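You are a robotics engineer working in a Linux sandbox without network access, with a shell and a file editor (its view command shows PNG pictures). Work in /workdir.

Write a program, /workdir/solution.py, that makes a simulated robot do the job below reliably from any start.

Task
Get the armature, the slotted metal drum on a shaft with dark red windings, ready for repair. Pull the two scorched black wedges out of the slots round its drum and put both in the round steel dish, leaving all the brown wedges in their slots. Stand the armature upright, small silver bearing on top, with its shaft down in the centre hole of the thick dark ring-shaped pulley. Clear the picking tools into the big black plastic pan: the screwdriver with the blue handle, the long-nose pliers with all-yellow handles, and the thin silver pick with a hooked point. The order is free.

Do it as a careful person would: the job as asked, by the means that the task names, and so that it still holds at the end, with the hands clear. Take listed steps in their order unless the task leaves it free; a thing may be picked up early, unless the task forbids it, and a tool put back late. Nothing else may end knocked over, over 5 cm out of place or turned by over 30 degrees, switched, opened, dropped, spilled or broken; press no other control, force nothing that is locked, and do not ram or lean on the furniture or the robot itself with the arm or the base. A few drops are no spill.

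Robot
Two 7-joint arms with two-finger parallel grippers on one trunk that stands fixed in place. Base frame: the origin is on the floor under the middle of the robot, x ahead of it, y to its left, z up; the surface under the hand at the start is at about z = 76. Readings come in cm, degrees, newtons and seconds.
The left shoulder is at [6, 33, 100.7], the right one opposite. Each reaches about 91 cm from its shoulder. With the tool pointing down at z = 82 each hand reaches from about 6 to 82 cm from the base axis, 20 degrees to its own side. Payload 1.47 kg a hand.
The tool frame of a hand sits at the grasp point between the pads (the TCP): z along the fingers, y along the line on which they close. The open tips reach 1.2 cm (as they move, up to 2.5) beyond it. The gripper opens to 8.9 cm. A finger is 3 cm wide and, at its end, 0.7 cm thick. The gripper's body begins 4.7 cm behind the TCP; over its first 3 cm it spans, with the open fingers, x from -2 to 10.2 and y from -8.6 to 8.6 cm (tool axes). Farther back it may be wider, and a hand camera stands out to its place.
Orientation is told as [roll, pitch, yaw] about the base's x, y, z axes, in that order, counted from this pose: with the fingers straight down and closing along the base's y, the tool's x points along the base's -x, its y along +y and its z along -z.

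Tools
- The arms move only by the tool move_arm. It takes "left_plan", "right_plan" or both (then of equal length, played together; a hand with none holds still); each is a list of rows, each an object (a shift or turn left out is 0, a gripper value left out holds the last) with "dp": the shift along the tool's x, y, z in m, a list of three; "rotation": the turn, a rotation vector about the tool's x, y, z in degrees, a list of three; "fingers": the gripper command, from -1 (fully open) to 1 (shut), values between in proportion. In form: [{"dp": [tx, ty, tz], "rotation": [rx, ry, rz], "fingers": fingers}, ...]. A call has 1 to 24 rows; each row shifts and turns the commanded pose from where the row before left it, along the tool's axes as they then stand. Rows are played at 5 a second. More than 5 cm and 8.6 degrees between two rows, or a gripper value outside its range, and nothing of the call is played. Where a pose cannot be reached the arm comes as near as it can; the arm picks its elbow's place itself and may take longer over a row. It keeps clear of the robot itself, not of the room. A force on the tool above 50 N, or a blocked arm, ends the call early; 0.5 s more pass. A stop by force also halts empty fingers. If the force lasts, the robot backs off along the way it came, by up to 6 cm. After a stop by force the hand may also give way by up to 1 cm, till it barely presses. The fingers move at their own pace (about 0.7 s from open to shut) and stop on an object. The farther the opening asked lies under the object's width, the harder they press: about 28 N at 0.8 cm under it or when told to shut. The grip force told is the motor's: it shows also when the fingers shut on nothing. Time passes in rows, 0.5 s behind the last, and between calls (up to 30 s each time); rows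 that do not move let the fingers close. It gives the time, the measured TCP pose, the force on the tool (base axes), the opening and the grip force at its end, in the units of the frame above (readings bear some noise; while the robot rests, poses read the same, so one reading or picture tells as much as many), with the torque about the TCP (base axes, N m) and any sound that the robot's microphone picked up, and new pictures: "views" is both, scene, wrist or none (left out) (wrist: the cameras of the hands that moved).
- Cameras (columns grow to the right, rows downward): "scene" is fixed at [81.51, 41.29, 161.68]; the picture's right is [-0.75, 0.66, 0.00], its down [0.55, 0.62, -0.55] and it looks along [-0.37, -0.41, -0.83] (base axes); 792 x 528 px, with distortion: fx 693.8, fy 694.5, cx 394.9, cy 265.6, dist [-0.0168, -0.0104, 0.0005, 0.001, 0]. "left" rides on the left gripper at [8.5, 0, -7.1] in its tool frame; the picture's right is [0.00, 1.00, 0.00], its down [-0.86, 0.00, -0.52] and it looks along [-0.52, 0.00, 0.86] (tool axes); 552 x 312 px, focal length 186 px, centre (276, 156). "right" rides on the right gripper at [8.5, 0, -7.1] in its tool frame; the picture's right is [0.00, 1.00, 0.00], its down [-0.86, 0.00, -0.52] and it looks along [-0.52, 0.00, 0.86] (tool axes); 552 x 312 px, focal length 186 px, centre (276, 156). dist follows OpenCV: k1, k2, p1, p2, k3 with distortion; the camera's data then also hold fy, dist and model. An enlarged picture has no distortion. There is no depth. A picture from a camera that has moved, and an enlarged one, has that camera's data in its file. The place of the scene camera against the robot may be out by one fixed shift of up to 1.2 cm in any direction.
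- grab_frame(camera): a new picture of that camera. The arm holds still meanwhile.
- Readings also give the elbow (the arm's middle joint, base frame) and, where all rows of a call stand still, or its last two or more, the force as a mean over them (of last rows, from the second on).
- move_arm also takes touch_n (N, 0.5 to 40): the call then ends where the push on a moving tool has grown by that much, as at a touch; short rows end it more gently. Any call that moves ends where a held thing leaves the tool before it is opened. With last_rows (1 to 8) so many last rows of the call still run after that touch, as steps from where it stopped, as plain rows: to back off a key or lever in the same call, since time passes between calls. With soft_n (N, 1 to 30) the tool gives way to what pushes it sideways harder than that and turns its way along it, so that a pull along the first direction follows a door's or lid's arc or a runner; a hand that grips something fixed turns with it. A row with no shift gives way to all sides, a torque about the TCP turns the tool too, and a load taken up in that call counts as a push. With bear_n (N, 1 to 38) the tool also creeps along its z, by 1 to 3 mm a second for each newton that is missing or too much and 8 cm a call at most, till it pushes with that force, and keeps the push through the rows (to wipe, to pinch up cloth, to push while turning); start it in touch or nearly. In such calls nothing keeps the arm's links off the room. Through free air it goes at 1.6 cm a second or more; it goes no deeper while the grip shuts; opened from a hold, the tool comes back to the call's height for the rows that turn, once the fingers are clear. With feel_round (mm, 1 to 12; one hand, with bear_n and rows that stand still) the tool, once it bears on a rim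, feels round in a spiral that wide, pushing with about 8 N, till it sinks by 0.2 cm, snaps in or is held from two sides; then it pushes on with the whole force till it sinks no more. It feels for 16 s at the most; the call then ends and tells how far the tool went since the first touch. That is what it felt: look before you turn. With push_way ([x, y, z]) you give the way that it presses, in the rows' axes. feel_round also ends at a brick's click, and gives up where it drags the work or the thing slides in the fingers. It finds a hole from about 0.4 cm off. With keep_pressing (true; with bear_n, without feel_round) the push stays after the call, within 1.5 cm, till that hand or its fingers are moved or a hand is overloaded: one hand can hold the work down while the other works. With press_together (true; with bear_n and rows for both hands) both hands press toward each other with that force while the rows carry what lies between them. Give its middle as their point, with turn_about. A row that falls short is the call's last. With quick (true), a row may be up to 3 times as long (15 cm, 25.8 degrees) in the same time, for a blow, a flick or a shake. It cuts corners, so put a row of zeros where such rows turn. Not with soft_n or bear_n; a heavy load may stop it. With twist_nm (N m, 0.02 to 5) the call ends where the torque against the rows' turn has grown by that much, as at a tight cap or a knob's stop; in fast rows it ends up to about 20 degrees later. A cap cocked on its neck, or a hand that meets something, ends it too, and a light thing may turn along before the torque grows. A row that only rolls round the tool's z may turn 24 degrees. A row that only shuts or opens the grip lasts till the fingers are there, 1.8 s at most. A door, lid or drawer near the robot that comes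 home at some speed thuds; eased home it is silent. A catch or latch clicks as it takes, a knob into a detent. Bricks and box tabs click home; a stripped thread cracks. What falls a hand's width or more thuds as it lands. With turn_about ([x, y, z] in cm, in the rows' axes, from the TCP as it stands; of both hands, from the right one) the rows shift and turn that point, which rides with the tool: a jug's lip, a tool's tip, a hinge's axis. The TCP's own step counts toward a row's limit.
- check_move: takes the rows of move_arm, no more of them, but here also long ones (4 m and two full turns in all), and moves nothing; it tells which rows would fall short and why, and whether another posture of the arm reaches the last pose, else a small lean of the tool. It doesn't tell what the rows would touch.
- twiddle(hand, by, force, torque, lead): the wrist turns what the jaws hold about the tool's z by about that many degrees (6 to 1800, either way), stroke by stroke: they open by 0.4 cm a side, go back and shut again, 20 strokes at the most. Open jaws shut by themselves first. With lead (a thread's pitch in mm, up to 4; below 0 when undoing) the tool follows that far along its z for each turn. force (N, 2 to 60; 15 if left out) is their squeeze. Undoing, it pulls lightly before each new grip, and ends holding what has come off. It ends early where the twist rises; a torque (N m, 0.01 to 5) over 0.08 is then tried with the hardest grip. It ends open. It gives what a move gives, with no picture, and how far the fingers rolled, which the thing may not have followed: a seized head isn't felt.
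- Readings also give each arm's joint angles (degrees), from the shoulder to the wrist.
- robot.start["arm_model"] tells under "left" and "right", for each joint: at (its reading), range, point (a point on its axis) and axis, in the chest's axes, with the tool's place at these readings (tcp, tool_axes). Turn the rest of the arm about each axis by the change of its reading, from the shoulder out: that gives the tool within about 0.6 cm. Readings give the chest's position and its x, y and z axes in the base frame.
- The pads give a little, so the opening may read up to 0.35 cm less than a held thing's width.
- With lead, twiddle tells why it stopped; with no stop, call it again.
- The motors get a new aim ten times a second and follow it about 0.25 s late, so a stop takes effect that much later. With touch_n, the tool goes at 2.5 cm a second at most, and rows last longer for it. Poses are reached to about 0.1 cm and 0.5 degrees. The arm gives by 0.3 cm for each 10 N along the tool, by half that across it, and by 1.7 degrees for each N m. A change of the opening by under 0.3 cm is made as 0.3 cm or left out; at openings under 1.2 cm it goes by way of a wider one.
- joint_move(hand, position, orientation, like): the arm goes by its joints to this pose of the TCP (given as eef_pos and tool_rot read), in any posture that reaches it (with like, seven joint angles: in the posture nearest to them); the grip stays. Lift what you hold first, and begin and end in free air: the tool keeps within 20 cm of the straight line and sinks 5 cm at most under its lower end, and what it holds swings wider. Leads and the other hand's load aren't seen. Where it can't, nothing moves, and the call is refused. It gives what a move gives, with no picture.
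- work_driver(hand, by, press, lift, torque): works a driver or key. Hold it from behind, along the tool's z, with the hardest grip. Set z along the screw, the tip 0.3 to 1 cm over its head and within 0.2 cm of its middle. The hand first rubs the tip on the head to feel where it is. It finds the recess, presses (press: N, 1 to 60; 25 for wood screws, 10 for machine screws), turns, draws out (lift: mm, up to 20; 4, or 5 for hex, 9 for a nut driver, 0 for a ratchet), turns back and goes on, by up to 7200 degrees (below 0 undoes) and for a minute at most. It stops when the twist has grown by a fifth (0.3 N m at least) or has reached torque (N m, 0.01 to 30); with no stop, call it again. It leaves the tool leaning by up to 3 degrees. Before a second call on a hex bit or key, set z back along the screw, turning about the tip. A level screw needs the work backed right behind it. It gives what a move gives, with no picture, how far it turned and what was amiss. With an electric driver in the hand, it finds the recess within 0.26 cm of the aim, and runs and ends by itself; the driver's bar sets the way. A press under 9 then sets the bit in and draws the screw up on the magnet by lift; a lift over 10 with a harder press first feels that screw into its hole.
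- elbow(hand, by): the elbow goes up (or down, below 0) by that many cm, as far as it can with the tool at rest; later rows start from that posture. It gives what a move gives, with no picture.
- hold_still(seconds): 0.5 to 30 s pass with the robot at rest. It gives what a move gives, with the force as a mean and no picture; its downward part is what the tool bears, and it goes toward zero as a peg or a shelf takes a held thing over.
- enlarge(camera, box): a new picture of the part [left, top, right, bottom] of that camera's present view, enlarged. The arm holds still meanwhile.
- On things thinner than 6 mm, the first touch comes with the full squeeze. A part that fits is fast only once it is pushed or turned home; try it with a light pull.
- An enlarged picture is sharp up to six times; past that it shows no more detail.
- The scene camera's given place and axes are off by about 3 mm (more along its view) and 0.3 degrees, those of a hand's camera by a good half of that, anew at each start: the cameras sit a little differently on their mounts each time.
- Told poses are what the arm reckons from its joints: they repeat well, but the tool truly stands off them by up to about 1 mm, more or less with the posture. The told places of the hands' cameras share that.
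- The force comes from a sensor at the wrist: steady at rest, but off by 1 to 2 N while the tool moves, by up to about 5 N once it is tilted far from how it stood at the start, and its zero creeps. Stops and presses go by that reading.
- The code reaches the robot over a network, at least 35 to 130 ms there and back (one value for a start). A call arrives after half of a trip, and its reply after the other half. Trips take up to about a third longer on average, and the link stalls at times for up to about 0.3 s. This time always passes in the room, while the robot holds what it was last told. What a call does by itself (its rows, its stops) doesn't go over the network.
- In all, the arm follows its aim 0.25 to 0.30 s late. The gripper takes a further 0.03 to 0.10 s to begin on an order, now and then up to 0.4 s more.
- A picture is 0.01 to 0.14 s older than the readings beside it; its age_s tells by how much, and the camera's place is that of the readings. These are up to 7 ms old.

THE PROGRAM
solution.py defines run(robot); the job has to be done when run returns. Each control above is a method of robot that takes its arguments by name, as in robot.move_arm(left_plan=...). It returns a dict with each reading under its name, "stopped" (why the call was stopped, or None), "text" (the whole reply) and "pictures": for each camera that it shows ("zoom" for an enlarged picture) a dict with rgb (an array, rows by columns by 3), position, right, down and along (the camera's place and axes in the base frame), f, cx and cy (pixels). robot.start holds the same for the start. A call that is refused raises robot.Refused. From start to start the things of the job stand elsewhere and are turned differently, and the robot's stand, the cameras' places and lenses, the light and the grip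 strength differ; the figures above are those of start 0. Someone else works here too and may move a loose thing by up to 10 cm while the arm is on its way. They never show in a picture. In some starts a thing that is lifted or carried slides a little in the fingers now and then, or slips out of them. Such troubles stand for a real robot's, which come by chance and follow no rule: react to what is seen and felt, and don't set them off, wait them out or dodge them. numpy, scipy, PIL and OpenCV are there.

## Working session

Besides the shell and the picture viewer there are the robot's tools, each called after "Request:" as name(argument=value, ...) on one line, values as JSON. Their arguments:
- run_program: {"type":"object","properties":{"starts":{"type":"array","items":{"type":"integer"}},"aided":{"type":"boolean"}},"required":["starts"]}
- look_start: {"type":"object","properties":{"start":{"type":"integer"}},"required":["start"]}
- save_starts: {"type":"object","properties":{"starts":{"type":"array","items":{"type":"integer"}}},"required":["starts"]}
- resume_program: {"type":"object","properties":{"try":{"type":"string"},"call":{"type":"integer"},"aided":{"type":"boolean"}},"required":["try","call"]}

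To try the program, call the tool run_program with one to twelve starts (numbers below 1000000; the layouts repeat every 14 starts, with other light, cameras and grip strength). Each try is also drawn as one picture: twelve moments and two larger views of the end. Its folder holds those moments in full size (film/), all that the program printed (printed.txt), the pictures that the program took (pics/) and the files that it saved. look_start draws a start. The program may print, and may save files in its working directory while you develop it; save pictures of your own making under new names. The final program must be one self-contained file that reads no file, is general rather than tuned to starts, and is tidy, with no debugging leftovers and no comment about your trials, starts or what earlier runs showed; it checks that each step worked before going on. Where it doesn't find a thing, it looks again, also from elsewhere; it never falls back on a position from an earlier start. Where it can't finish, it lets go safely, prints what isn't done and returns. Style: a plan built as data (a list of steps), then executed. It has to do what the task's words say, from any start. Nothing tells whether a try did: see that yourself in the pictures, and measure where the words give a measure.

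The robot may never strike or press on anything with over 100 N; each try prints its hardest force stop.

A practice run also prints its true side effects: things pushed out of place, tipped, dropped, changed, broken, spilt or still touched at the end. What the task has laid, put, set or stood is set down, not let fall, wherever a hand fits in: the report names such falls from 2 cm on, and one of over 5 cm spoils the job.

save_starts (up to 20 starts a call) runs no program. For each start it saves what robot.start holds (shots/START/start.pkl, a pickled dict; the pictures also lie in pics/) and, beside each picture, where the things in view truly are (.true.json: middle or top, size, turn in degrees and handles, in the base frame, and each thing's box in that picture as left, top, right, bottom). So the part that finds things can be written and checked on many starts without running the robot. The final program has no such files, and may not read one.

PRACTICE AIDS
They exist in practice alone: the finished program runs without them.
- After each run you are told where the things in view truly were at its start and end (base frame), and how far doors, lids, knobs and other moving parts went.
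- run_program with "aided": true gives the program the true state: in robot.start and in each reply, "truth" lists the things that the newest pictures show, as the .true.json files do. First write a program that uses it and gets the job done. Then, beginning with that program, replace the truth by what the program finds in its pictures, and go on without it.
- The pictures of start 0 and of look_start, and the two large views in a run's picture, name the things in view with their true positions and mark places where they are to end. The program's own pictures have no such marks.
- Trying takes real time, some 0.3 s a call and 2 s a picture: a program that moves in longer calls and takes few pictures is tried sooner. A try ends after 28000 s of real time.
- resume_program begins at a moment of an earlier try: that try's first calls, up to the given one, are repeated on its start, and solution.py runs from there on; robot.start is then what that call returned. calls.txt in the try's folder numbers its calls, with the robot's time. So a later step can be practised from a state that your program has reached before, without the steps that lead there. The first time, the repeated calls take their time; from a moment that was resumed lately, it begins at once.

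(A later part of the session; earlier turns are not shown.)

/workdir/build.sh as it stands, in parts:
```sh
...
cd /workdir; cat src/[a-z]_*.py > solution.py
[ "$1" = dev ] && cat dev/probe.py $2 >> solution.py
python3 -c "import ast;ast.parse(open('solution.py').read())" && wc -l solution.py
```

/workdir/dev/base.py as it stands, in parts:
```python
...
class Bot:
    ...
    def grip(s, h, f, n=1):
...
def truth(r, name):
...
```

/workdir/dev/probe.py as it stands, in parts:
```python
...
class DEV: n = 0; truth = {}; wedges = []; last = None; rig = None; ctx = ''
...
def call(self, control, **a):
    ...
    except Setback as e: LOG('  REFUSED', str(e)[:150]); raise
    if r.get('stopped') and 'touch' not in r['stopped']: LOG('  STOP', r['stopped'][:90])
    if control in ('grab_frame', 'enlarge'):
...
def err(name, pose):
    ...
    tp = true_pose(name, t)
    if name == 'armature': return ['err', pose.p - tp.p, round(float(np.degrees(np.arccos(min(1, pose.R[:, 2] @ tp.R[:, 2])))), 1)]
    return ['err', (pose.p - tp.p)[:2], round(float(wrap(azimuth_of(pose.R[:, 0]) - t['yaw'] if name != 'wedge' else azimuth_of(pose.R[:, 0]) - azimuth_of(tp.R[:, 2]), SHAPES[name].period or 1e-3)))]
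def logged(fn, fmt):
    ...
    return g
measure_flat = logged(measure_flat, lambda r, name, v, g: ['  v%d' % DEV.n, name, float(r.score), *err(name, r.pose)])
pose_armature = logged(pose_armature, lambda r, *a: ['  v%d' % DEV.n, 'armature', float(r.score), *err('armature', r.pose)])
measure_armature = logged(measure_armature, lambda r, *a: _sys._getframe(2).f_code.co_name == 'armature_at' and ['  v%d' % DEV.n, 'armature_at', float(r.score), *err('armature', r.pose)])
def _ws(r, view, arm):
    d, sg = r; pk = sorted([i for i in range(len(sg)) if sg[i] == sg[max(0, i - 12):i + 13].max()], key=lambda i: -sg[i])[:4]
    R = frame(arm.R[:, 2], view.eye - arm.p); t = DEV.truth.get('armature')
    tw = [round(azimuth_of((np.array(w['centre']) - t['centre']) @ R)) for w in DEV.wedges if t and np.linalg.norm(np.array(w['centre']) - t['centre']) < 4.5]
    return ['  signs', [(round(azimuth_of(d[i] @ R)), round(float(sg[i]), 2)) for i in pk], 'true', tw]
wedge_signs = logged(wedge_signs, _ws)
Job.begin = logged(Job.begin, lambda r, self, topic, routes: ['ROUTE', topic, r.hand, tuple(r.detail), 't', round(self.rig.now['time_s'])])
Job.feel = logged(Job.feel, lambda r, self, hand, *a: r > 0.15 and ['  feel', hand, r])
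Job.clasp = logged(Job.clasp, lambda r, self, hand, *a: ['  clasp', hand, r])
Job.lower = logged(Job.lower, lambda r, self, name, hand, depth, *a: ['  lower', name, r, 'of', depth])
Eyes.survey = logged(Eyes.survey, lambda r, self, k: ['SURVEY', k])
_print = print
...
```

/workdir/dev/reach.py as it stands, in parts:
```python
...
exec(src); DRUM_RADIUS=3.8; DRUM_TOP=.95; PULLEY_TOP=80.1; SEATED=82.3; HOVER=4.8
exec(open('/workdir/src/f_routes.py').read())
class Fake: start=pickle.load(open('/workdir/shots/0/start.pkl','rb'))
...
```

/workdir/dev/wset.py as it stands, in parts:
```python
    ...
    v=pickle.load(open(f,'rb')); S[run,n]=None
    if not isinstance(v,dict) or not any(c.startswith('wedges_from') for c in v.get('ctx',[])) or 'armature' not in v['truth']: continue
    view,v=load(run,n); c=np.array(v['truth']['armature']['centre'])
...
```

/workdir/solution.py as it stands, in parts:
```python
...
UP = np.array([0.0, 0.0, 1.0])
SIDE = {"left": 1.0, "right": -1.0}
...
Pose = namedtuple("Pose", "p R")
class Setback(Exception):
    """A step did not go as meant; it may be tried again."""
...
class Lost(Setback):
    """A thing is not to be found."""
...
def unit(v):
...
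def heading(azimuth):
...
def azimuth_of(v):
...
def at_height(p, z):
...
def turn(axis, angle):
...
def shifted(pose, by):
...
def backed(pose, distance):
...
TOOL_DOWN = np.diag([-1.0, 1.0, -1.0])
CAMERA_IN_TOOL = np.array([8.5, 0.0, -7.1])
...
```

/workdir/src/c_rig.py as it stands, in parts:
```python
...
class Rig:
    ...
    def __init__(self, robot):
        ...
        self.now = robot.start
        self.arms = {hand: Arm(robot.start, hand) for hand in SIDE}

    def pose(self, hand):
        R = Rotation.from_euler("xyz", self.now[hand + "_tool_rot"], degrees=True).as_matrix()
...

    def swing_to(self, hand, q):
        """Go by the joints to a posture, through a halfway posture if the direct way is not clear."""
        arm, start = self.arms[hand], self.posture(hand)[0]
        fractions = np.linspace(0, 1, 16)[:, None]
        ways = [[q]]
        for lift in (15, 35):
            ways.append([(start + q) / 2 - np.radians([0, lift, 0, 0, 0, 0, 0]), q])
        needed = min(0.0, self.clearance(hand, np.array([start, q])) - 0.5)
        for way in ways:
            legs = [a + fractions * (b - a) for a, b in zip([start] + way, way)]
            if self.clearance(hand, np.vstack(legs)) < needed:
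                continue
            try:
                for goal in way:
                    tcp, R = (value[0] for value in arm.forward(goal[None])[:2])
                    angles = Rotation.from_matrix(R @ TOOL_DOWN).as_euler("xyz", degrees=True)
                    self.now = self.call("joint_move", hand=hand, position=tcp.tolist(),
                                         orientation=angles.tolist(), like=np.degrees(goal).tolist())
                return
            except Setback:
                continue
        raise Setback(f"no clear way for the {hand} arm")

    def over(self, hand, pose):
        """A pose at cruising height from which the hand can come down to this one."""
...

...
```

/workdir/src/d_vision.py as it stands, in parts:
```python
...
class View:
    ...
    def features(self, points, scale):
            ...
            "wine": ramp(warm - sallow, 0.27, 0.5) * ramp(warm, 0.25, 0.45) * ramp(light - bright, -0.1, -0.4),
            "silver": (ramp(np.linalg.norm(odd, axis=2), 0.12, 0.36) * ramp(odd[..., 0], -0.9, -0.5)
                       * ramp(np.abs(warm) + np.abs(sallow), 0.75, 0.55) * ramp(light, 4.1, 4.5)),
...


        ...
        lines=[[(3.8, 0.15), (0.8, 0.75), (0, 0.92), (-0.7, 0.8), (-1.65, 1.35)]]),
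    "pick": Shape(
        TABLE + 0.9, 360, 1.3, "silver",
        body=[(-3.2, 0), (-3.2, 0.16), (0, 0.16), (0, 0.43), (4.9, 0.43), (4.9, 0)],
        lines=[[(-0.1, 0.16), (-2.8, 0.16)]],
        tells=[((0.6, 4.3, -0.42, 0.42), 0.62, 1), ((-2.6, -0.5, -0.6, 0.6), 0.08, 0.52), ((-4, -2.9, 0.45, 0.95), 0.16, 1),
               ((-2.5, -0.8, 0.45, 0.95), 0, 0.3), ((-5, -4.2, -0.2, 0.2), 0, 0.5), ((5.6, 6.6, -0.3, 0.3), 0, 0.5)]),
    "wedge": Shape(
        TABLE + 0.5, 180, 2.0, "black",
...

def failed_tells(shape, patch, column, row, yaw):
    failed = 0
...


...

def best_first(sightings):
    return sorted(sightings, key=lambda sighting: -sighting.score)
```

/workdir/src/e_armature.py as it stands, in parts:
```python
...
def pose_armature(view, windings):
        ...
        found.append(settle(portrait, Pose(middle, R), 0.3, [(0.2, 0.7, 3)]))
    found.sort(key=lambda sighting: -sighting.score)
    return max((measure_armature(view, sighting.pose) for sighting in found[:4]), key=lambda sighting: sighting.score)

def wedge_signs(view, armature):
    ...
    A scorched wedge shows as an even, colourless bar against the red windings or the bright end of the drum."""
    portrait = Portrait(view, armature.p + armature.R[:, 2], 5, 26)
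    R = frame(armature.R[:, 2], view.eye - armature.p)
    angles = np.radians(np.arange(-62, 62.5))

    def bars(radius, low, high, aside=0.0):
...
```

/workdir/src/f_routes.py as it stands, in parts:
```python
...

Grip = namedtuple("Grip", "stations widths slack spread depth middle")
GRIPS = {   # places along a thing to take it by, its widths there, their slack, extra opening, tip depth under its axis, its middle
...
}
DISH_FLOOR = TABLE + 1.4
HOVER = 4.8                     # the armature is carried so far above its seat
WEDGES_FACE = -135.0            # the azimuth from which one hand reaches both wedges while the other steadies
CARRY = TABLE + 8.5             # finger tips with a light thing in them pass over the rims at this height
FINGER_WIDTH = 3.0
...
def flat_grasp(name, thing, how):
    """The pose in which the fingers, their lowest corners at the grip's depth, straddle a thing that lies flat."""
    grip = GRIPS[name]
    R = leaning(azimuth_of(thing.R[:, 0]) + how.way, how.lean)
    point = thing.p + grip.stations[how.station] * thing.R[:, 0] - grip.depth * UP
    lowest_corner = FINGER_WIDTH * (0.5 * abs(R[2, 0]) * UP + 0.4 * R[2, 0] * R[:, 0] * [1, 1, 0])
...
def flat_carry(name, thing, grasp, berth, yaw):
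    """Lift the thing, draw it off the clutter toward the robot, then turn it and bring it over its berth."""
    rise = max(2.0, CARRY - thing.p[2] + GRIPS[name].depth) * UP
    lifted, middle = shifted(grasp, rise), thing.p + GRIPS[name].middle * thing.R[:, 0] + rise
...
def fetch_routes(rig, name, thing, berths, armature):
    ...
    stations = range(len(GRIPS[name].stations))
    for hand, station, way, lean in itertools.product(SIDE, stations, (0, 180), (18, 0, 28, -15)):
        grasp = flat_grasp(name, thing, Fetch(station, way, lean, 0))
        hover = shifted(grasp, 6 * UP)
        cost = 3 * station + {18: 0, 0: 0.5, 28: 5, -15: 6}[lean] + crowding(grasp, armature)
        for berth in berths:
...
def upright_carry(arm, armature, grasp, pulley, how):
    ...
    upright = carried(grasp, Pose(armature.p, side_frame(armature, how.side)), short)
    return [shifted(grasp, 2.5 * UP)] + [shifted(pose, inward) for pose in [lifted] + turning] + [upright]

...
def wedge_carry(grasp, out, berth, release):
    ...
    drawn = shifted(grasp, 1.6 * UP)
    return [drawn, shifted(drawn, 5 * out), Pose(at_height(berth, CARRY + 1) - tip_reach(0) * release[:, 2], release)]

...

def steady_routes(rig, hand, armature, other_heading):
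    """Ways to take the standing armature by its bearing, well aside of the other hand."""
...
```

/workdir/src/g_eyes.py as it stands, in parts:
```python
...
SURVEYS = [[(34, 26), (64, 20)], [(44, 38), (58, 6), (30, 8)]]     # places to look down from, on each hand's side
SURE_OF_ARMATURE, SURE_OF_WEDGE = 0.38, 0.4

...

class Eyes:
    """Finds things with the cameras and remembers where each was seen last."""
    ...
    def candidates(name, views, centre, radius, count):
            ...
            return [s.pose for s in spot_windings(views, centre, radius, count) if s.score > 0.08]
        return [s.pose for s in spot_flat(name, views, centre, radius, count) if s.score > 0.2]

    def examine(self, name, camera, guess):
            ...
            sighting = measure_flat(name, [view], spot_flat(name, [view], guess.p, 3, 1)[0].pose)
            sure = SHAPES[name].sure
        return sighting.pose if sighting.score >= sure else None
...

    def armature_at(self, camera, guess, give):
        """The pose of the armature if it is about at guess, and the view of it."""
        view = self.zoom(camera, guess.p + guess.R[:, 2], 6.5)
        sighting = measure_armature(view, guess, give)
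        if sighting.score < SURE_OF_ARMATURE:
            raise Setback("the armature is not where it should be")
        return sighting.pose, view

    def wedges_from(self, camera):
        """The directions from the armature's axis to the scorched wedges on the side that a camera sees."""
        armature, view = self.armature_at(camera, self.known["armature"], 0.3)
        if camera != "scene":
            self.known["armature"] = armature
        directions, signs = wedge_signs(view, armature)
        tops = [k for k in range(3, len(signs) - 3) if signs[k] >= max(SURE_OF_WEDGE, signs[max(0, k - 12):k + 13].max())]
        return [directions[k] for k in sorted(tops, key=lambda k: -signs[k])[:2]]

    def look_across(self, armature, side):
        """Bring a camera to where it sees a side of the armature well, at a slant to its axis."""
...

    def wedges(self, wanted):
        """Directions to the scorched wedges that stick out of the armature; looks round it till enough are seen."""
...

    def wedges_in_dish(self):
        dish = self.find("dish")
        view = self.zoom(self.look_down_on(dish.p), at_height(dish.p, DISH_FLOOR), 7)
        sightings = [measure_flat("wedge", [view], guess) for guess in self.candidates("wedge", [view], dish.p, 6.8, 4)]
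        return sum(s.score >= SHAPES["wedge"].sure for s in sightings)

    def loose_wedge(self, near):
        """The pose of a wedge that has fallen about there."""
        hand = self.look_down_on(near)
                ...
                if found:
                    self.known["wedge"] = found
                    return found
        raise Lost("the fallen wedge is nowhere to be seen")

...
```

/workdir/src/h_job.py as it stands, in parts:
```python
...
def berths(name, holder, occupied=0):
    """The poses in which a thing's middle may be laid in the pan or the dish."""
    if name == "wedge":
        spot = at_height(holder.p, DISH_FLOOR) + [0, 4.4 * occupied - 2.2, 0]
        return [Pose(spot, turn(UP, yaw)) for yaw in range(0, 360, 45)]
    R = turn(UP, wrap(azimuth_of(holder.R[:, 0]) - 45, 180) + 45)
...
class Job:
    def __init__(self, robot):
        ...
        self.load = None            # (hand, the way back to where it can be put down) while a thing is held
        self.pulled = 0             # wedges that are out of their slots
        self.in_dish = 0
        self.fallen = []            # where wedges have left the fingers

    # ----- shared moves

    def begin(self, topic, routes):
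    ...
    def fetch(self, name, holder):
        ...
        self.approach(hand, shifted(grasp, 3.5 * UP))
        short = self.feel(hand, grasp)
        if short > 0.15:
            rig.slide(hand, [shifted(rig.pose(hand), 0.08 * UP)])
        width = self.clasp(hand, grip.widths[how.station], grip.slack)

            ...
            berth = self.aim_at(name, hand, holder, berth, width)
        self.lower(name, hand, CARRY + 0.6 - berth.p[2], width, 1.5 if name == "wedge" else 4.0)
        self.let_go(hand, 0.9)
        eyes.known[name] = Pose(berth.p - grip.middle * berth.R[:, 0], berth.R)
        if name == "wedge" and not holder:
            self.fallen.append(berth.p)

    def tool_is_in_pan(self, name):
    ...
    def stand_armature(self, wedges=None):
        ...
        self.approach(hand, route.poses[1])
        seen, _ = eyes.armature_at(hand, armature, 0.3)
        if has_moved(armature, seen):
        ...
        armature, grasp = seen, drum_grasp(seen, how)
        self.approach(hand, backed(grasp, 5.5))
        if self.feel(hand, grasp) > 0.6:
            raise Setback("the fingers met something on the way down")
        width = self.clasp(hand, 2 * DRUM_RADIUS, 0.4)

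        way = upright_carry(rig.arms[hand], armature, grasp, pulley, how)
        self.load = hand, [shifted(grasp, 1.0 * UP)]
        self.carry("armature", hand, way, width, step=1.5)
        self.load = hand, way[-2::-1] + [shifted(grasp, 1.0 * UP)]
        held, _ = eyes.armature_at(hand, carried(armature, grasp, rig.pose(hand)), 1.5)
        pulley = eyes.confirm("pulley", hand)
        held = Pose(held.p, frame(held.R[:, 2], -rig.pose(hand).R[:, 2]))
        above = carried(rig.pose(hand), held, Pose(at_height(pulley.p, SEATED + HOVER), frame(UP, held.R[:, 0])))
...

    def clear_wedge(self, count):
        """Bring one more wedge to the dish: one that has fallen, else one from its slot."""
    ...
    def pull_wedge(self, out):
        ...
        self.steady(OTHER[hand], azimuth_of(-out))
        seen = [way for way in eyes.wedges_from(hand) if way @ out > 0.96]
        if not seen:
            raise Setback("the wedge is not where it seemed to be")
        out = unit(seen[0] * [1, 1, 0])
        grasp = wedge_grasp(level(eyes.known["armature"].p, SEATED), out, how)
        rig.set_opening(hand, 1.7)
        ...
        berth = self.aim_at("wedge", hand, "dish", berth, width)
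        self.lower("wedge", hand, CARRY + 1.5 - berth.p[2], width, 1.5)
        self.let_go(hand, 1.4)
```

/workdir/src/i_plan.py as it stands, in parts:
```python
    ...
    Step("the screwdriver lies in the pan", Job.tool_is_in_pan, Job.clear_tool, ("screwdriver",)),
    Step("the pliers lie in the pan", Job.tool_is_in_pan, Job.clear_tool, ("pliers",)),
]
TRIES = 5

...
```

View /tmp/a.png

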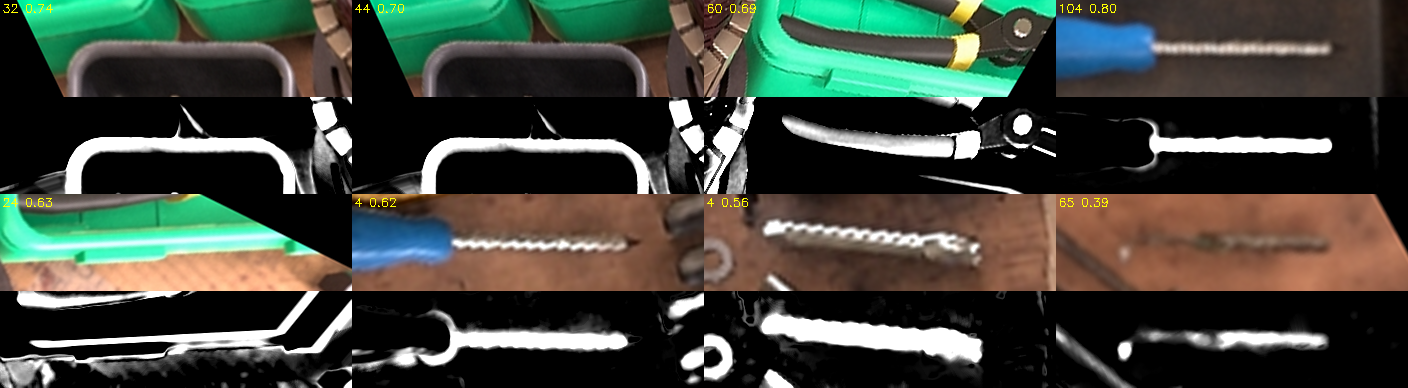

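```bash
cd /workdir; python3 - <<'E'
def edit(p,*pairs):
    s=open(p).read()
    for a,b in pairs:
        if isinstance(a,tuple):
            i=s.index(a[0]); j=s.index(a[1],i) if a[1] else len(s); s=s[:i]+b+s[j:]
        else:
            assert a in s,(p,a); s=s.replace(a,b)
    open(p,'w').write(s)
open('dev/ed.py','w').write('''def edit(p,*pairs):
    p='/workdir/src/'+p; s=open(p).read()
    for a,b in pairs:
        if isinstance(a,tuple):
            i=s.index(a[0]); j=s.index(a[1],i) if a[1] else len(s); s=s[:i]+b+s[j:]
        else:
            assert a in s,(p,a); s=s.replace(a,b)
    open(p,'w').write(s)
''')
edit('src/d_vision.py',
 (('            "silver": (ramp','            "grey"'),'''            "slender": ramp(np.linalg.norm(odd, axis=2), 0.12, 0.36),
'''),('"silver"','"slender"'),
 (('    "pick": Shape(','    "wedge": Shape('),'''    "pick": Shape(
        TABLE + 0.9, 360, 1.3, "slender",
        body=[(-3.2, 0), (-3.2, 0.16), (0, 0.16), (0, 0.43), (4.9, 0.43), (4.9, 0)],
        lines=[[(-0.1, 0.16), (-2.8, 0.16)]],
        tells=[((0.6, 4.3, -0.45, 0.45), 0.72, 1), ((-2.6, -0.6, -0.9, 0.9), 0.06, 0.33), ((-4, -2.9, 0.45, 0.95), 0.14, 1),
               ((0.6, 4.3, -1.3, 1.3), 0, 0.58), ((-5, -4.2, -0.2, 0.2), 0, 0.5), ((5.6, 6.6, -0.3, 0.3), 0, 0.5)]),
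'''),
 (('def failed_tells','def best_first'),'''def coverage(shape, views, pose):
    """For each tell, how much of its box the shape's colour covers on the two sides; -1 where it is out of sight."""
    patch, shares = Patch(views, pose, max(np.abs(box).max() for box, _, _ in shape.tells) + 1, 24), []
    for (x0, x1, y0, y1), _, _ in shape.tells:
        box = (np.linspace(x0, x1, 24) + 1j * np.linspace(y0, y1, 24)[:, None]) * patch.scale
        sides = [side + patch.middle * (1 + 1j) for side in (box, box.conj())]
        shares.append([look_up(patch.maps[shape.colour], spots).mean() if look_up(patch.clear, spots).mean() > 0.7 else -1
                       for spots in sides])
    return shares


def measure_flat(name, views, guess):
    """The pose of a flat thing that lies about at guess."""
    shape, size = SHAPES[name], extent(name)
    patch = Patch(views, level(guess.p, shape.height), 1.3 * size + 2, 9 * shape.detail)
    steps = np.arange(-5, 6) * 12 / size / shape.detail if shape.period else np.zeros(1)
    scores, yaws = match(shape, patch, azimuth_of(guess.R[:, 0]) + steps)
    column, row = peaks(patch.within(scores, 0.4 + 0.1 * size), 1, 1)[0]
    score, pose = scores[row, column], Pose(patch.points[row, column], turn(UP, yaws[row, column]))
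    if shape.tells:
        for (_, least, most), shares in zip(shape.tells, coverage(shape, views, pose)):
            score -= 0.15 * (not any(least <= share <= most for share in shares))
    return Sighting(score, pose)


'''))
edit('src/e_armature.py',
 ('portrait = Portrait(view, armature.p + armature.R[:, 2], 5, 26)\n    R = frame(armature.R[:, 2], view.eye - armature.p)\n    angles = np.radians(np.arange(-62, 62.5))',
  'R = frame(armature.R[:, 2], view.eye - armature.p)\n    portrait = Portrait(view, armature.p + R @ [3, 0, 1], 4, 36)\n    angles = np.radians(np.arange(-52, 52.5))'),
 ('''    found.sort(key=lambda sighting: -sighting.score)
    return max((measure_armature(view, sighting.pose) for sighting in found[:4]), key=lambda sighting: sighting.score)''',
  '''    return best_first(measure_armature(view, sighting.pose) for sighting in best_first(found)[:4])[0]'''))
edit('src/c_rig.py',
 ('''        self.arms = {hand: Arm(robot.start, hand) for hand in SIDE}
''','''        self.arms = {hand: Arm(robot.start, hand) for hand in SIDE}
        self.homes = {hand: self.posture(hand)[0] for hand in SIDE}
'''),
 (('    def swing_to','    def over'),'''    def swing_to(self, hand, q):
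        """Go by the joints to a posture, through another posture if the direct way is not clear."""
        arm, fractions = self.arms[hand], np.linspace(0, 1, 16)[:, None]
        halfway = [(self.posture(hand)[0] + q) / 2 - np.radians([0, lift, 0, 0, 0, 0, 0]) for lift in (15, 35)]
        for way in [[q], [halfway[0], q], [halfway[1], q], [self.homes[hand], q]]:
            start = self.posture(hand)[0]
            legs = [a + fractions * (b - a) for a, b in zip([start] + way, way)]
            if self.clearance(hand, np.vstack(legs)) < min(0.0, self.clearance(hand, np.array([start, q])) - 0.5):
                continue
            try:
                for goal in way:
                    tcp, R = (value[0] for value in arm.forward(goal[None])[:2])
                    angles = Rotation.from_matrix(R @ TOOL_DOWN).as_euler("xyz", degrees=True)
                    self.now = self.call("joint_move", hand=hand, position=tcp.tolist(),
                                         orientation=angles.tolist(), like=np.degrees(goal).tolist())
                return
            except Setback:
                continue
        self.slide(hand, [Pose(arm.forward(self.homes[hand][None])[0][0], self.pose(hand).R)])
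        raise Setback(f"no clear way for the {hand} arm")

'''))
edit('src/f_routes.py',
 (('Grip = namedtuple','DISH_FLOOR'),'''# Places along a thing to take it by, its widths there, their slack, the extra opening on the way down,
# how high above the bench the finger tips may stop, and where its middle is.
Grip = namedtuple("Grip", "stations widths slack spread highest middle")
GRIPS = {
    "screwdriver": Grip((-5.6, -4.2), (2.6, 2.4), 0.45, 1.1, 1.6, 0.0),
    "pliers": Grip((-3.2, -5.2), (3.8, 4.0), 0.55, 1.3, 0.85, -2.2),
    "pick": Grip((1.9, 0.6, 3.4), (0.85, 0.85, 0.85), 0.2, 1.5, 0.8, 0.6),
    "wedge": Grip((0.0,), (0.25,), 0.2, 1.4, 0.8, 0.0),
}
MAT = TABLE + 0.5
'''),
 ('''"""The pose in which the fingers, their lowest corners at the grip's depth, straddle a thing that lies flat."""''',
  '''"""The pose in which the fingers straddle a thing that lies flat, their lowest corners on the mat."""'''),
 ('point = thing.p + grip.stations[how.station] * thing.R[:, 0] - grip.depth * UP','point = at_height(thing.p + grip.stations[how.station] * thing.R[:, 0], MAT)'),
 ('rise = max(2.0, CARRY - thing.p[2] + GRIPS[name].depth) * UP','rise = (CARRY - TABLE) * UP'),
 ('CARRY = TABLE + 8.5 ','CARRY = TABLE + 7.6 '),
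 ('(18, 0, 28, -15)','(0, 10, 18, 28, -15)'),
 ('{18: 0, 0: 0.5, 28: 5, -15: 6}[lean]','{0: 0, 10: 1, 18: 3, 28: 7, -15: 6}[lean]'),
 ('''    return [shifted(grasp, 2.5 * UP)] + [shifted(pose, inward) for pose in [lifted] + turning] + [upright]''',
  '''    return [shifted(grasp, 2.5 * UP)] + [shifted(pose, inward) for pose in [lifted] + turning] + [upright]'''),
 ('at_height(berth, CARRY + 1)','at_height(berth, CARRY + 0.5)'))
edit('src/g_eyes.py',
 ('SURE_OF_ARMATURE, SURE_OF_WEDGE = 0.38, 0.4','SURE_OF_ARMATURE, SURE_OF_WEDGE = 0.43, 0.5'),
 ('''        return [s.pose for s in spot_flat(name, views, centre, radius, count) if s.score > 0.2]''',
  '''        sightings = [s for s in spot_flat(name, views, centre, radius, count * (3 if SHAPES[name].tells else 1)) if s.score > 0.2]
        if SHAPES[name].tells:
            sightings = best_first(measure_flat(name, views, s.pose) for s in sightings)
        return [s.pose for s in sightings[:count]]'''),
 ('sure = SHAPES[name].sure','sure = SURE_OF_SHAPE'),
 (('    def armature_at','    def look_across'),'''    def armature_at(self, camera, guess, give):
        """The pose of the armature if it is about at guess."""
        sighting = measure_armature(self.zoom(camera, guess.p + guess.R[:, 2], 6.5), guess, give)
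        if sighting.score < 0.75 * SURE_OF_ARMATURE:
            raise Setback("the armature is not where it should be")
        return sighting.pose

    def slots_from(self, hand, within):
        """The slots within an angle of a hand's camera: how clearly a wedge sticks out of each, and its direction."""
        armature = self.known["armature"] = self.armature_at(hand, self.known["armature"], 0.3)
        eye = self.rig.pose(hand).p + self.rig.pose(hand).R @ CAMERA_IN_TOOL
        R = frame(armature.R[:, 2], eye - armature.p)
        directions, signs = wedge_signs(self.zoom(hand, armature.p + R @ [3.2, 0, 0.7], 2.6), armature)
        return best_first(Slot(sign, way) for sign, way in zip(signs, directions) if way @ R[:, 0] > np.cos(np.radians(within)))

'''),
 ('class Eyes:','''Slot = namedtuple("Slot", "score way")


class Eyes:'''),
 (('    def wedges(self','    def wedges_in_dish'),'''    def wedges(self, wanted, empty=()):
        """Directions to the scorched wedges that stick out of the armature; looks round it till enough are seen.

        Slots at which the fingers have closed on nothing count for less."""
        armature, found = self.known["armature"], []
        sides = [heading(WEDGES_FACE + by) for by in (24, -24, 70, -70, -115)] if stands(armature) else [UP]
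        for side in sides:
            if len(found) >= wanted:
                break
            try:
                slots = self.slots_from(self.look_across(armature, side), 32 if stands(armature) else 42)
            except Setback:
                continue
            for score, way in slots:
                if score - 0.2 * sum(way @ other > 0.985 for other in empty) >= SURE_OF_WEDGE and all(way @ other < 0.93 for other in found):
                    found.append(way)
        return found[:wanted]

'''),
 ('''        sightings = [measure_flat("wedge", [view], guess) for guess in self.candidates("wedge", [view], dish.p, 6.8, 4)]
        return sum(s.score >= SHAPES["wedge"].sure for s in sightings)''',
  '''        sightings = [measure_flat("wedge", [view], guess) for guess in self.candidates("wedge", [view], dish.p, 6.8, 3)]
        return sum(s.score >= SURE_OF_SHAPE for s in sightings)'''),
 ('''                    self.known["wedge"] = found
                    return found
        raise Lost("the fallen wedge is nowhere to be seen")''','''                    self.known["wedge"] = found
                    return found
        return None'''),
 ('"""The pose of a wedge that has fallen about there."""','"""The pose of a wedge that lies loose about there, if there is one."""'))
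edit('src/h_job.py',
 (('        self.pulled = 0','    # ----- shared'),'''        self.pulled = 0             # wedges that are out of their slots
        self.in_dish = 0
        self.empty_slots = []       # directions in which the fingers have closed on no wedge
        self.mishaps = []           # where a wedge, or the armature with it, has left the fingers; the latest first

'''),
 ('''            if name == "wedge":
                self.fallen.append(below.p)
''','''            if name in ("wedge", "armature"):
                self.mishaps.insert(0, below.p)
'''),
 ('''        short = self.feel(hand, grasp)
        if short > 0.15:
            rig.slide(hand, [shifted(rig.pose(hand), 0.08 * UP)])
        width''','''        self.feel(hand, shifted(grasp, -0.9 * UP))
        if MAT + rig.pose(hand).p[2] - grasp.p[2] > TABLE + grip.highest + 0.3:
            raise Setback(f"the fingers did not get down beside the {name}")
        rig.slide(hand, [shifted(rig.pose(hand), 0.1 * UP)])
        width'''),
 ('''        if name == "wedge" and not holder:
            self.fallen.append(berth.p)
''','''        if name == "wedge" and not holder:
            self.mishaps.insert(0, berth.p)
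'''),
 ('seen, _ = eyes.armature_at','seen = eyes.armature_at'),('held, _ = eyes.armature_at','held = eyes.armature_at'),
 ('''        self.approach(hand, backed(grasp, 5.5))
        if self.feel''','''        self.approach(hand, backed(grasp, 5.5))
        unladen = rig.rest(hand)
        if self.feel'''),
 ('''        way = upright_carry(rig.arms[hand], armature, grasp, pulley, how)
        self.load = hand, [shifted(grasp, 1.0 * UP)]
''','''        way = upright_carry(rig.arms[hand], armature, grasp, pulley, how)
        self.load, self.empty_slots, eyes.overview = (hand, []), [], []
        self.carry("armature", hand, [shifted(grasp, 0.9 * UP)], width, step=0.3)
        if (unladen - rig.rest(hand))[2] < 0.65 * ARMATURE_WEIGHT:
            raise Setback("the armature slid in the fingers instead of coming up")
        self.load = hand, [shifted(grasp, 1.0 * UP)]
'''),
 (('    def clear_wedge','    def steady'),'''    def loose_wedge(self):
        """Whether a wedge lies loose at the place of some mishap."""
        return any(self.eyes.loose_wedge(place) for place in self.mishaps[:3])

    def clear_wedge(self, count):
        """Bring one more wedge to the dish: one that has fallen, else one from its slot."""
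        if self.pulled > self.in_dish and self.loose_wedge():
            return self.fetch("wedge", "dish")
        if not self.armature_stands():
            return self.stand_armature()
        wedges = self.eyes.wedges(1, self.empty_slots)
        if wedges:
            try:
                return self.pull_wedge(wedges[0])
            except OutOfReach:
                self.withdraw()
        elif self.pulled == self.in_dish and self.loose_wedge():
            self.pulled += 1
            return self.fetch("wedge", "dish")
        elif self.pulled == 2:
            raise Lost("a wedge is nowhere to be seen")
        self.stand_armature(wedges or [heading(WEDGES_FACE + 160)])

'''),
 ('''        seen = [way for way in eyes.wedges_from(hand) if way @ out > 0.96]
        if not seen:
            raise Setback("the wedge is not where it seemed to be")
        out = unit(seen[0] * [1, 1, 0])
''','''        self.empty_slots.append(out)
        slots = eyes.slots_from(hand, 30)
        if not slots or slots[0].score < 0.6 * SURE_OF_WEDGE:
            raise Setback("the wedge is not where it seemed to be")
        out = unit(slots[0].way * [1, 1, 0])
'''),
 ('LANES =','ARMATURE_WEIGHT = 5.0\nLANES ='),
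 ('self.lower(name, hand, CARRY + 0.6 - berth.p[2]','self.lower(name, hand, CARRY + 1.2 - berth.p[2]'),
 ('CARRY + 1.5 - berth.p[2]','CARRY + 1.2 - berth.p[2]'))
edit('src/i_plan.py',
 ('''("pliers",)),
''','''("pliers",)),
    Step("the armature still stands in the pulley", Job.armature_stands, Job.stand_armature, ()),
'''))
s=open('dev/probe.py').read()
i=s.index('def _ws'); j=s.index('wedge_signs = logged')
s=s[:i]+'''def _ws(r, view, arm):
    d, sg = r; R = frame(arm.R[:, 2], view.eye - arm.p); t = DEV.truth.get('armature')
    tw = [round(azimuth_of((np.array(w['centre']) - t['centre']) @ R)) for w in DEV.wedges if t and np.linalg.norm(np.array(w['centre']) - t['centre']) < 4.5]
    return ['  signs', ' '.join('%d:%.2f' % (azimuth_of(x @ R), y) for x, y in zip(d, sg)), 'true', tw]
_cov = coverage
def coverage(*a):
    DEV.cov = _cov(*a); return DEV.cov
'''+s[j:]
s=s.replace("lambda r, name, v, g: ['  v%d' % DEV.n, name, float(r.score), *err(name, r.pose)])","lambda r, name, v, g: _sys._getframe(2).f_code.co_name != '<genexpr>' and ['  v%d' % DEV.n, name, float(r.score), *err(name, r.pose), ' '.join('%.2f' % max(c) for c in DEV.cov) if SHAPES[name].tells else ''])")
s=s.replace("'touch' not in r['stopped']","'as much as was asked' not in r['stopped']")
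s=s.replace("r > 0.15 and ['  feel', hand, r]","r > 0.15 and ['  feel', hand, r, 'z', self.rig.pose(hand).p[2]]")
s=s.replace("Eyes.survey =","Rig.rest = logged(Rig.rest, lambda r, *a: ['  rest', r])\nEyes.survey =")
s=s.replace("""    if name == 'armature': return""","""    b = DEV.truth.get('armature bearing')
    if name == 'armature' and b and abs(np.linalg.norm(np.subtract(b['centre'], tp.p)) - 4.35) < .4: tp = Pose(tp.p, frame(np.subtract(b['centre'], tp.p), [1, .1, 0]))
    if name == 'armature': return""")
open('dev/probe.py','w').write(s)
E
sed -i "s/wedges_from/wedges_from','slots_from/; s/c.startswith('wedges_from','slots_from')/c.startswith(('wedges_from','slots_from'))/" dev/wset.py
./build.sh dev; python3 -m pyflakes solution.py 2>/dev/null | head
```

```text
1609 solution.py
```

Request:
run_program(starts=[0,10,3,5], aided=true)

```text
start 0: the program ran to its end; ended at 721 s after 411 calls; force stops 0; side effects: none; picture: runs/012_start0/film.png
truly, at the start (base frame, cm): scorched slot wedge middle [64.1, 5.1, 83.7], turned -132.0 degrees; steel parts dish middle [32.8, -11.6, 78.1], turned 37.0 degrees; scorched slot wedge middle [61.6, 7.0, 83.3], turned -132.0 degrees; armature middle [62.7, 5.2, 80.2], turned -132.0 degrees; pulley bore top [75.2, 8.1, 76.8], turned -90.0 degrees; screwdriver middle [67.0, -15.1, 77.8], turned 17.0 degrees; drain pan middle [28.6, 16.3, 78.9], turned -176.0 degrees; long nose pliers middle [69.5, -19.1, 77.0], turned 14.0 degrees; hook pick middle [59.7, 11.9, 76.9], turned -32.0 degrees; armature bearing middle [60.4, 2.6, 82.9], turned to -0.0 degrees (shut 0.0, open 360.0); wire scrap middle [54.5, 3.4, 76.6], turned -82.0 degrees; extension bar middle [61.4, -0.6, 77.0], turned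 -164.0 degrees; deep socket middle [64.2, -4.5, 77.3], turned -129.0 degrees; slot wedge middle [64.2, 6.8, 82.9], turned -132.0 degrees; compressor shaft middle [57.6, 25.4, 87.8], turned to -0.0 degrees (shut 0.0, open 360.0); long nose pliers handle middle [68.2, -17.8, 77.0], turned to 0.0 degrees (shut 0.0, open 32.0)
truly, at the end (base frame, cm): scorched slot wedge middle [33.5, -14.2, 77.6], turned 99.0 degrees; steel parts dish middle [32.8, -11.6, 78.1], turned 37.0 degrees; scorched slot wedge middle [33.6, -13.6, 77.5], turned 145.0 degrees; armature middle [75.4, 7.9, 82.3], turned 36.0 degrees; pulley bore top [75.2, 8.1, 76.8], turned -90.0 degrees; screwdriver middle [29.8, 18.8, 77.7], turned 10.0 degrees; drain pan middle [28.6, 16.4, 78.9], turned -177.0 degrees; long nose pliers middle [30.6, 12.8, 76.9], turned 2.0 degrees; hook pick middle [28.6, 21.2, 76.8], turned 2.0 degrees
truly, parts that move: armature bearing turns from 0 (shut) to 360 (open) degrees: -0 at the start, -0 to -0 on the way, -0 at the end; compressor shaft turns from 0 (shut) to 360 (open) degrees: -0 at the start, -0 to -0 on the way, -0 at the end; long nose pliers handle turns from 0 (shut) to 32 (open) degrees: 0 at the start, 0 to 0 on the way, 0 at the end; puller tip slides from -50 (shut) to 20 (open) mm: -0 at the start, -0 to -0 on the way, -0 at the end; puller right jaw turns from -8 (shut) to 30 (open) degrees: -0 at the start, -0 to -0 on the way, -0 at the end; pulley bearing turns from 0 (shut) to 360 (open) degrees: -0 at the start, -0 to -0 on the way, 0 at the end; puller screw turns from 0 (shut) to 360 (open) degrees: -0 at the start, -0 to -0 on the way, -0 at the end; puller left jaw turns from -8 (shut) to 30 (open) degrees: -0 at the start, -0 to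 -0 on the way, -0 at the end
Setback on the way to 'both scorched wedges lie in the dish': a wedge is nowhere to be seen.
Setback on the way to 'both scorched wedges lie in the dish': a wedge is nowhere to be seen.
Setback on the way to 'both scorched wedges lie in the dish': a wedge is nowhere to be seen.
Setback on the way to 'both scorched wedges lie in the dish': a wedge is nowhere to be seen.
Setback on the way to 'both scorched wedges lie in the dish': a wedge is nowhere to be seen.
Not done: both scorched wedges lie in the dish.

start 10: the program ran to its end; ended at 604 s after 338 calls; force stops 0; side effects: none; picture: runs/012_start10/film.png
truly, at the start (base frame, cm): steel parts dish middle [43.1, -28.2, 78.1], turned -20.0 degrees; scorched slot wedge middle [66.6, 12.0, 83.3], turned -132.0 degrees; armature middle [67.7, 10.2, 80.2], turned -132.0 degrees; pulley bore top [80.2, 13.1, 76.8], turned -90.0 degrees; screwdriver middle [72.0, -10.1, 77.8], turned 17.0 degrees; drain pan middle [36.2, 40.8, 78.9], turned -50.0 degrees; long nose pliers middle [74.5, -14.1, 77.0], turned 14.0 degrees; hook pick middle [64.7, 16.9, 76.9], turned -32.0 degrees; compressor shaft middle [62.6, 30.4, 87.8], turned to -0.0 degrees (shut 0.0, open 360.0); socket wrench middle [58.4, 20.0, 76.8], turned 4.0 degrees; armature bearing middle [65.4, 7.6, 82.9], turned to -0.0 degrees (shut 0.0, open 360.0); compressor middle [63.0, 31.1, 82.0], turned -90.0 degrees
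truly, at the end (base frame, cm): scorched slot wedge middle [76.7, 12.2, 83.7], turned 31.0 degrees; steel parts dish middle [43.1, -28.2, 78.1], turned -20.0 degrees; armature middle [80.1, 13.0, 82.3], turned 31.0 degrees; screwdriver middle [35.4, 39.4, 77.7], turned 136.0 degrees; drain pan middle [36.5, 41.0, 78.9], turned -49.0 degrees; long nose pliers middle [38.9, 42.0, 76.9], turned -50.0 degrees; hook pick middle [32.9, 38.4, 76.8], turned 130.0 degrees; long nose pliers handle middle [39.5, 43.7, 76.9], turned to 0.0 degrees (shut 0.0, open 32.0)
truly, parts that move: compressor shaft turns from 0 (shut) to 360 (open) degrees: -0 at the start, -0 to -0 on the way, -0 at the end; armature bearing turns from 0 (shut) to 360 (open) degrees: -0 at the start, -0.6 to 2.1 on the way, 1.8 at the end; long nose pliers handle turns from 0 (shut) to 32 (open) degrees: 0 at the start, 0 to 0 on the way, 0 at the end; puller tip slides from -50 (shut) to 20 (open) mm: -0 at the start, -0 to -0 on the way, -0 at the end; puller right jaw turns from -8 (shut) to 30 (open) degrees: -0 at the start, -0 to -0 on the way, -0 at the end; pulley bearing turns from 0 (shut) to 360 (open) degrees: -0 at the start, -0 to -0 on the way, -0 at the end; puller left jaw turns from -8 (shut) to 30 (open) degrees: -0 at the start, -0 to -0 on the way, -0 at the end; puller screw turns from 0 (shut) to 360 (open) degrees: -0 at the start, -0 to -0 on the way, -0 at the end
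Setback on the way to 'the armature stands upright in the pulley': the armature slipped out of the fingers.
Setback on the way to 'one scorched wedge lies in the dish': no way within reach.
Setback on the way to 'one scorched wedge lies in the dish': the hand met something on its way.
Setback on the way to 'one scorched wedge lies in the dish': no way within reach.
Setback on the way to 'one scorched wedge lies in the dish': no way within reach.
Setback on the way to 'both scorched wedges lie in the dish': no way within reach.
Setback on the way to 'both scorched wedges lie in the dish': no way within reach.
Setback on the way to 'both scorched wedges lie in the dish': no way within reach.
Setback on the way to 'both scorched wedges lie in the dish': no way within reach.
Setback on the way to 'both scorched wedges lie in the dish': no way within reach.
Not done: one scorched wedge lies in the dish; both scorched wedges lie in the dish.

start 3: the program ran to its end; ended at 2554 s after 2081 calls; force stops 0; side effects: none; picture: runs/012_start3/film.png
truly, at the start (base frame, cm): scorched slot wedge middle [64.1, -4.9, 83.7], turned -132.0 degrees; steel parts dish middle [34.4, -23.5, 78.1], turned -46.0 degrees; scorched slot wedge middle [61.6, -3.0, 83.3], turned -132.0 degrees; armature middle [62.7, -4.8, 80.2], turned -132.0 degrees; pulley bore top [75.2, -1.9, 76.8], turned -90.0 degrees; screwdriver middle [67.0, -25.1, 77.8], turned 17.0 degrees; drain pan middle [33.3, 24.6, 78.9], turned -89.0 degrees; long nose pliers middle [69.5, -29.1, 77.0], turned 14.0 degrees; hook pick middle [59.7, 1.9, 76.9], turned -32.0 degrees; compressor shaft middle [57.6, 15.4, 87.8], turned to -0.0 degrees (shut 0.0, open 360.0); compressor middle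 [58.0, 16.1, 82.0], turned -90.0 degrees; socket wrench middle [53.4, 5.0, 76.8], turned 4.0 degrees; armature bearing middle [60.4, -7.4, 82.9], turned to -0.0 degrees (shut 0.0, open 360.0); slot wedge middle [63.3, -2.5, 82.8], turned -132.0 degrees; slot wedge middle [64.2, -3.2, 82.9], turned -132.0 degrees; extension bar middle [61.4, -10.6, 77.0], turned -164.0 degrees
truly, at the end (base frame, cm): steel parts dish middle [34.4, -23.5, 78.1], turned -46.0 degrees; armature middle [62.8, -6.4, 80.3], turned 152.0 degrees; pulley bore top [75.2, -1.9, 76.8], turned -90.0 degrees; screwdriver middle [30.9, 26.1, 77.7], turned 70.0 degrees; drain pan middle [33.7, 24.6, 78.9], turned -89.0 degrees; long nose pliers middle [37.9, 25.6, 76.9], turned 90.0 degrees; hook pick middle [29.0, 24.8, 76.8], turned -108.0 degrees
truly, parts that move: compressor shaft turns from 0 (shut) to 360 (open) degrees: -0 at the start, -0 to -0 on the way, -0 at the end; armature bearing turns from 0 (shut) to 360 (open) degrees: -0 at the start, -0 to 2.1 on the way, 2.1 at the end; long nose pliers handle turns from 0 (shut) to 32 (open) degrees: 0 at the start, 0 to 0 on the way, 0 at the end; puller tip slides from -50 (shut) to 20 (open) mm: -0 at the start, -0 to -0 on the way, -0 at the end; pulley bearing turns from 0 (shut) to 360 (open) degrees: -0 at the start, -0 to -0 on the way, -0 at the end; puller right jaw turns from -8 (shut) to 30 (open) degrees: -0 at the start, -0 to -0 on the way, -0 at the end; puller screw turns from 0 (shut) to 360 (open) degrees: -0 at the start, -0 to -0 on the way, -0 at the end; puller left jaw turns from -8 (shut) to 30 (open) degrees: -0 at the start, -0 to -0 on the way, -0 at the end
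s upright in the pulley': the armature slipped out of the fingers.
Setback on the way to 'the armature stands upright in the pulley': the armature is nowhere to be seen.
Setback on the way to 'the armature stands upright in the pulley': the armature is nowhere to be seen.
Setback on the way to 'the armature stands upright in the pulley': the armature is nowhere to be seen.
Setback on the way to 'the armature stands upright in the pulley': the armature is nowhere to be seen.
Setback on the way to 'the armature stands upright in the pulley': the armature is nowhere to be seen.
Setback on the way to 'one scorched wedge lies in the dish': the armature is nowhere to be seen.
Setback on the way to 'one scorched wedge lies in the dish': the armature is nowhere to be seen.
Setback on the way to 'one scorched wedge lies in the dish': the armature is nowhere to be seen.
Setback on the way to 'one scorched wedge lies in the dish': the armature is nowhere to be seen.
Setback on the way to 'one scorched wedge lies in the dish': the armature is nowhere to be seen.
Setback on the way to 'both scorched wedges lie in the dish': the armature is nowhere to be seen.
Setback on the way to 'both scorched wedges lie in the dish': the armature is nowhere to be seen.
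Setback on the way to 'both scorched wedges lie in the dish': the armature is nowhere to be seen.
Setback on the way to 'both scorched wedges lie in the dish': the armature is nowhere to be seen.
Setback on the way to 'both scorched wedges lie in the dish': the armature is nowhere to be seen.
Setback on the way to 'the pick lies in the pan': the pick is nowhere to be seen.
Setback on the way to 'the pick lies in the pan': the pick is no longer where it was.
Setback on the way to 'the armature still stands in the pulley': the armature is nowhere to be seen.
Setback on the way to 'the armature still stands in the pulley': the armature is nowhere to be seen.
Setback on the way to 'the armature still stands in the pulley': the armature is nowhere to be seen.
Setback on the way to 'the armature still stands in the pulley': the armature is nowhere to be seen.
Setback on the way to 'the armature still stands in the pulley': the armature is nowhere to be seen.
Setback on the way to 'the armature still stands in the pulley': the armature is nowhere to be seen.
Not done: the armature stands upright in the pulley; one scorched wedge lies in the dish; both scorched wedges lie in the dish; the armature still stands in the pulley.

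start 5: the program ran to its end; ended at 673 s after 414 calls; force stops 0; side effects: none; picture: runs/012_start5/film.png
truly, at the start (base frame, cm): scorched slot wedge middle [69.1, 5.1, 83.7], turned -132.0 degrees; steel parts dish middle [45.3, -31.9, 78.1], turned -3.0 degrees; scorched slot wedge middle [66.6, 7.0, 83.3], turned -132.0 degrees; armature middle [67.7, 5.2, 80.2], turned -132.0 degrees; pulley bore top [80.2, 8.1, 76.8], turned -90.0 degrees; screwdriver middle [72.0, -15.1, 77.8], turned 17.0 degrees; drain pan middle [34.1, -4.2, 78.9], turned -75.0 degrees; long nose pliers middle [74.5, -19.1, 77.0], turned 14.0 degrees; hook pick middle [64.7, 11.9, 76.9], turned -32.0 degrees; compressor shaft middle [62.6, 25.4, 87.8], turned to -0.0 degrees (shut 0.0, open 360.0); armature bearing middle [65.4, 2.6, 82.9], turned to -0.0 degrees (shut 0.0, open 360.0); wire scrap middle [59.5, 3.4, 76.6], turned -82.0 degrees; socket wrench middle [58.4, 15.0, 76.8], turned 4.0 degrees; extension bar middle [66.4, -0.6, 77.0], turned -164.0 degrees; deep socket middle [69.2, -4.5, 77.3], turned -129.0 degrees; long nose pliers handle middle [73.2, -17.8, 77.0], turned to 0.0 degrees (shut 0.0, open 32.0)
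truly, at the end (base frame, cm): scorched slot wedge middle [45.4, -33.9, 77.5], turned -72.0 degrees; steel parts dish middle [45.3, -31.9, 78.1], turned -3.0 degrees; scorched slot wedge middle [46.3, -34.1, 77.6], turned -72.0 degrees; armature middle [80.1, 8.1, 82.3], turned 36.0 degrees; screwdriver middle [32.3, -2.2, 77.7], turned 93.0 degrees; drain pan middle [34.3, -4.0, 78.9], turned -75.0 degrees; long nose pliers middle [37.2, -4.7, 76.9], turned -76.0 degrees; hook pick middle [30.5, -5.6, 76.8], turned -78.0 degrees
truly, parts that move: compressor shaft turns from 0 (shut) to 360 (open) degrees: -0 at the start, -0 to -0 on the way, -0 at the end; armature bearing turns from 0 (shut) to 360 (open) degrees: -0 at the start, -1.1 to -0 on the way, -0.7 at the end; long nose pliers handle turns from 0 (shut) to 32 (open) degrees: 0 at the start, 0 to 0 on the way, 0 at the end; puller tip slides from -50 (shut) to 20 (open) mm: -0 at the start, -0 to -0 on the way, -0 at the end; pulley bearing turns from 0 (shut) to 360 (open) degrees: -0 at the start, -0 to -0 on the way, -0 at the end; puller right jaw turns from -8 (shut) to 30 (open) degrees: -0 at the start, -0 to -0 on the way, -0 at the end; puller left jaw turns from -8 (shut) to 30 (open) degrees: -0 at the start, -0 to -0 on the way, -0 at the end; puller screw turns from 0 (shut) to 360 (open) degrees: -0 at the start, -0 to -0 on the way, -0 at the end
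Setback on the way to 'both scorched wedges lie in the dish': a wedge is nowhere to be seen.
Setback on the way to 'both scorched wedges lie in the dish': a wedge is nowhere to be seen.
Setback on the way to 'both scorched wedges lie in the dish': a wedge is nowhere to be seen.
Setback on the way to 'both scorched wedges lie in the dish': a wedge is nowhere to be seen.
Setback on the way to 'both scorched wedges lie in the dish': a wedge is nowhere to be seen.
Not done: both scorched wedges lie in the dish.
```

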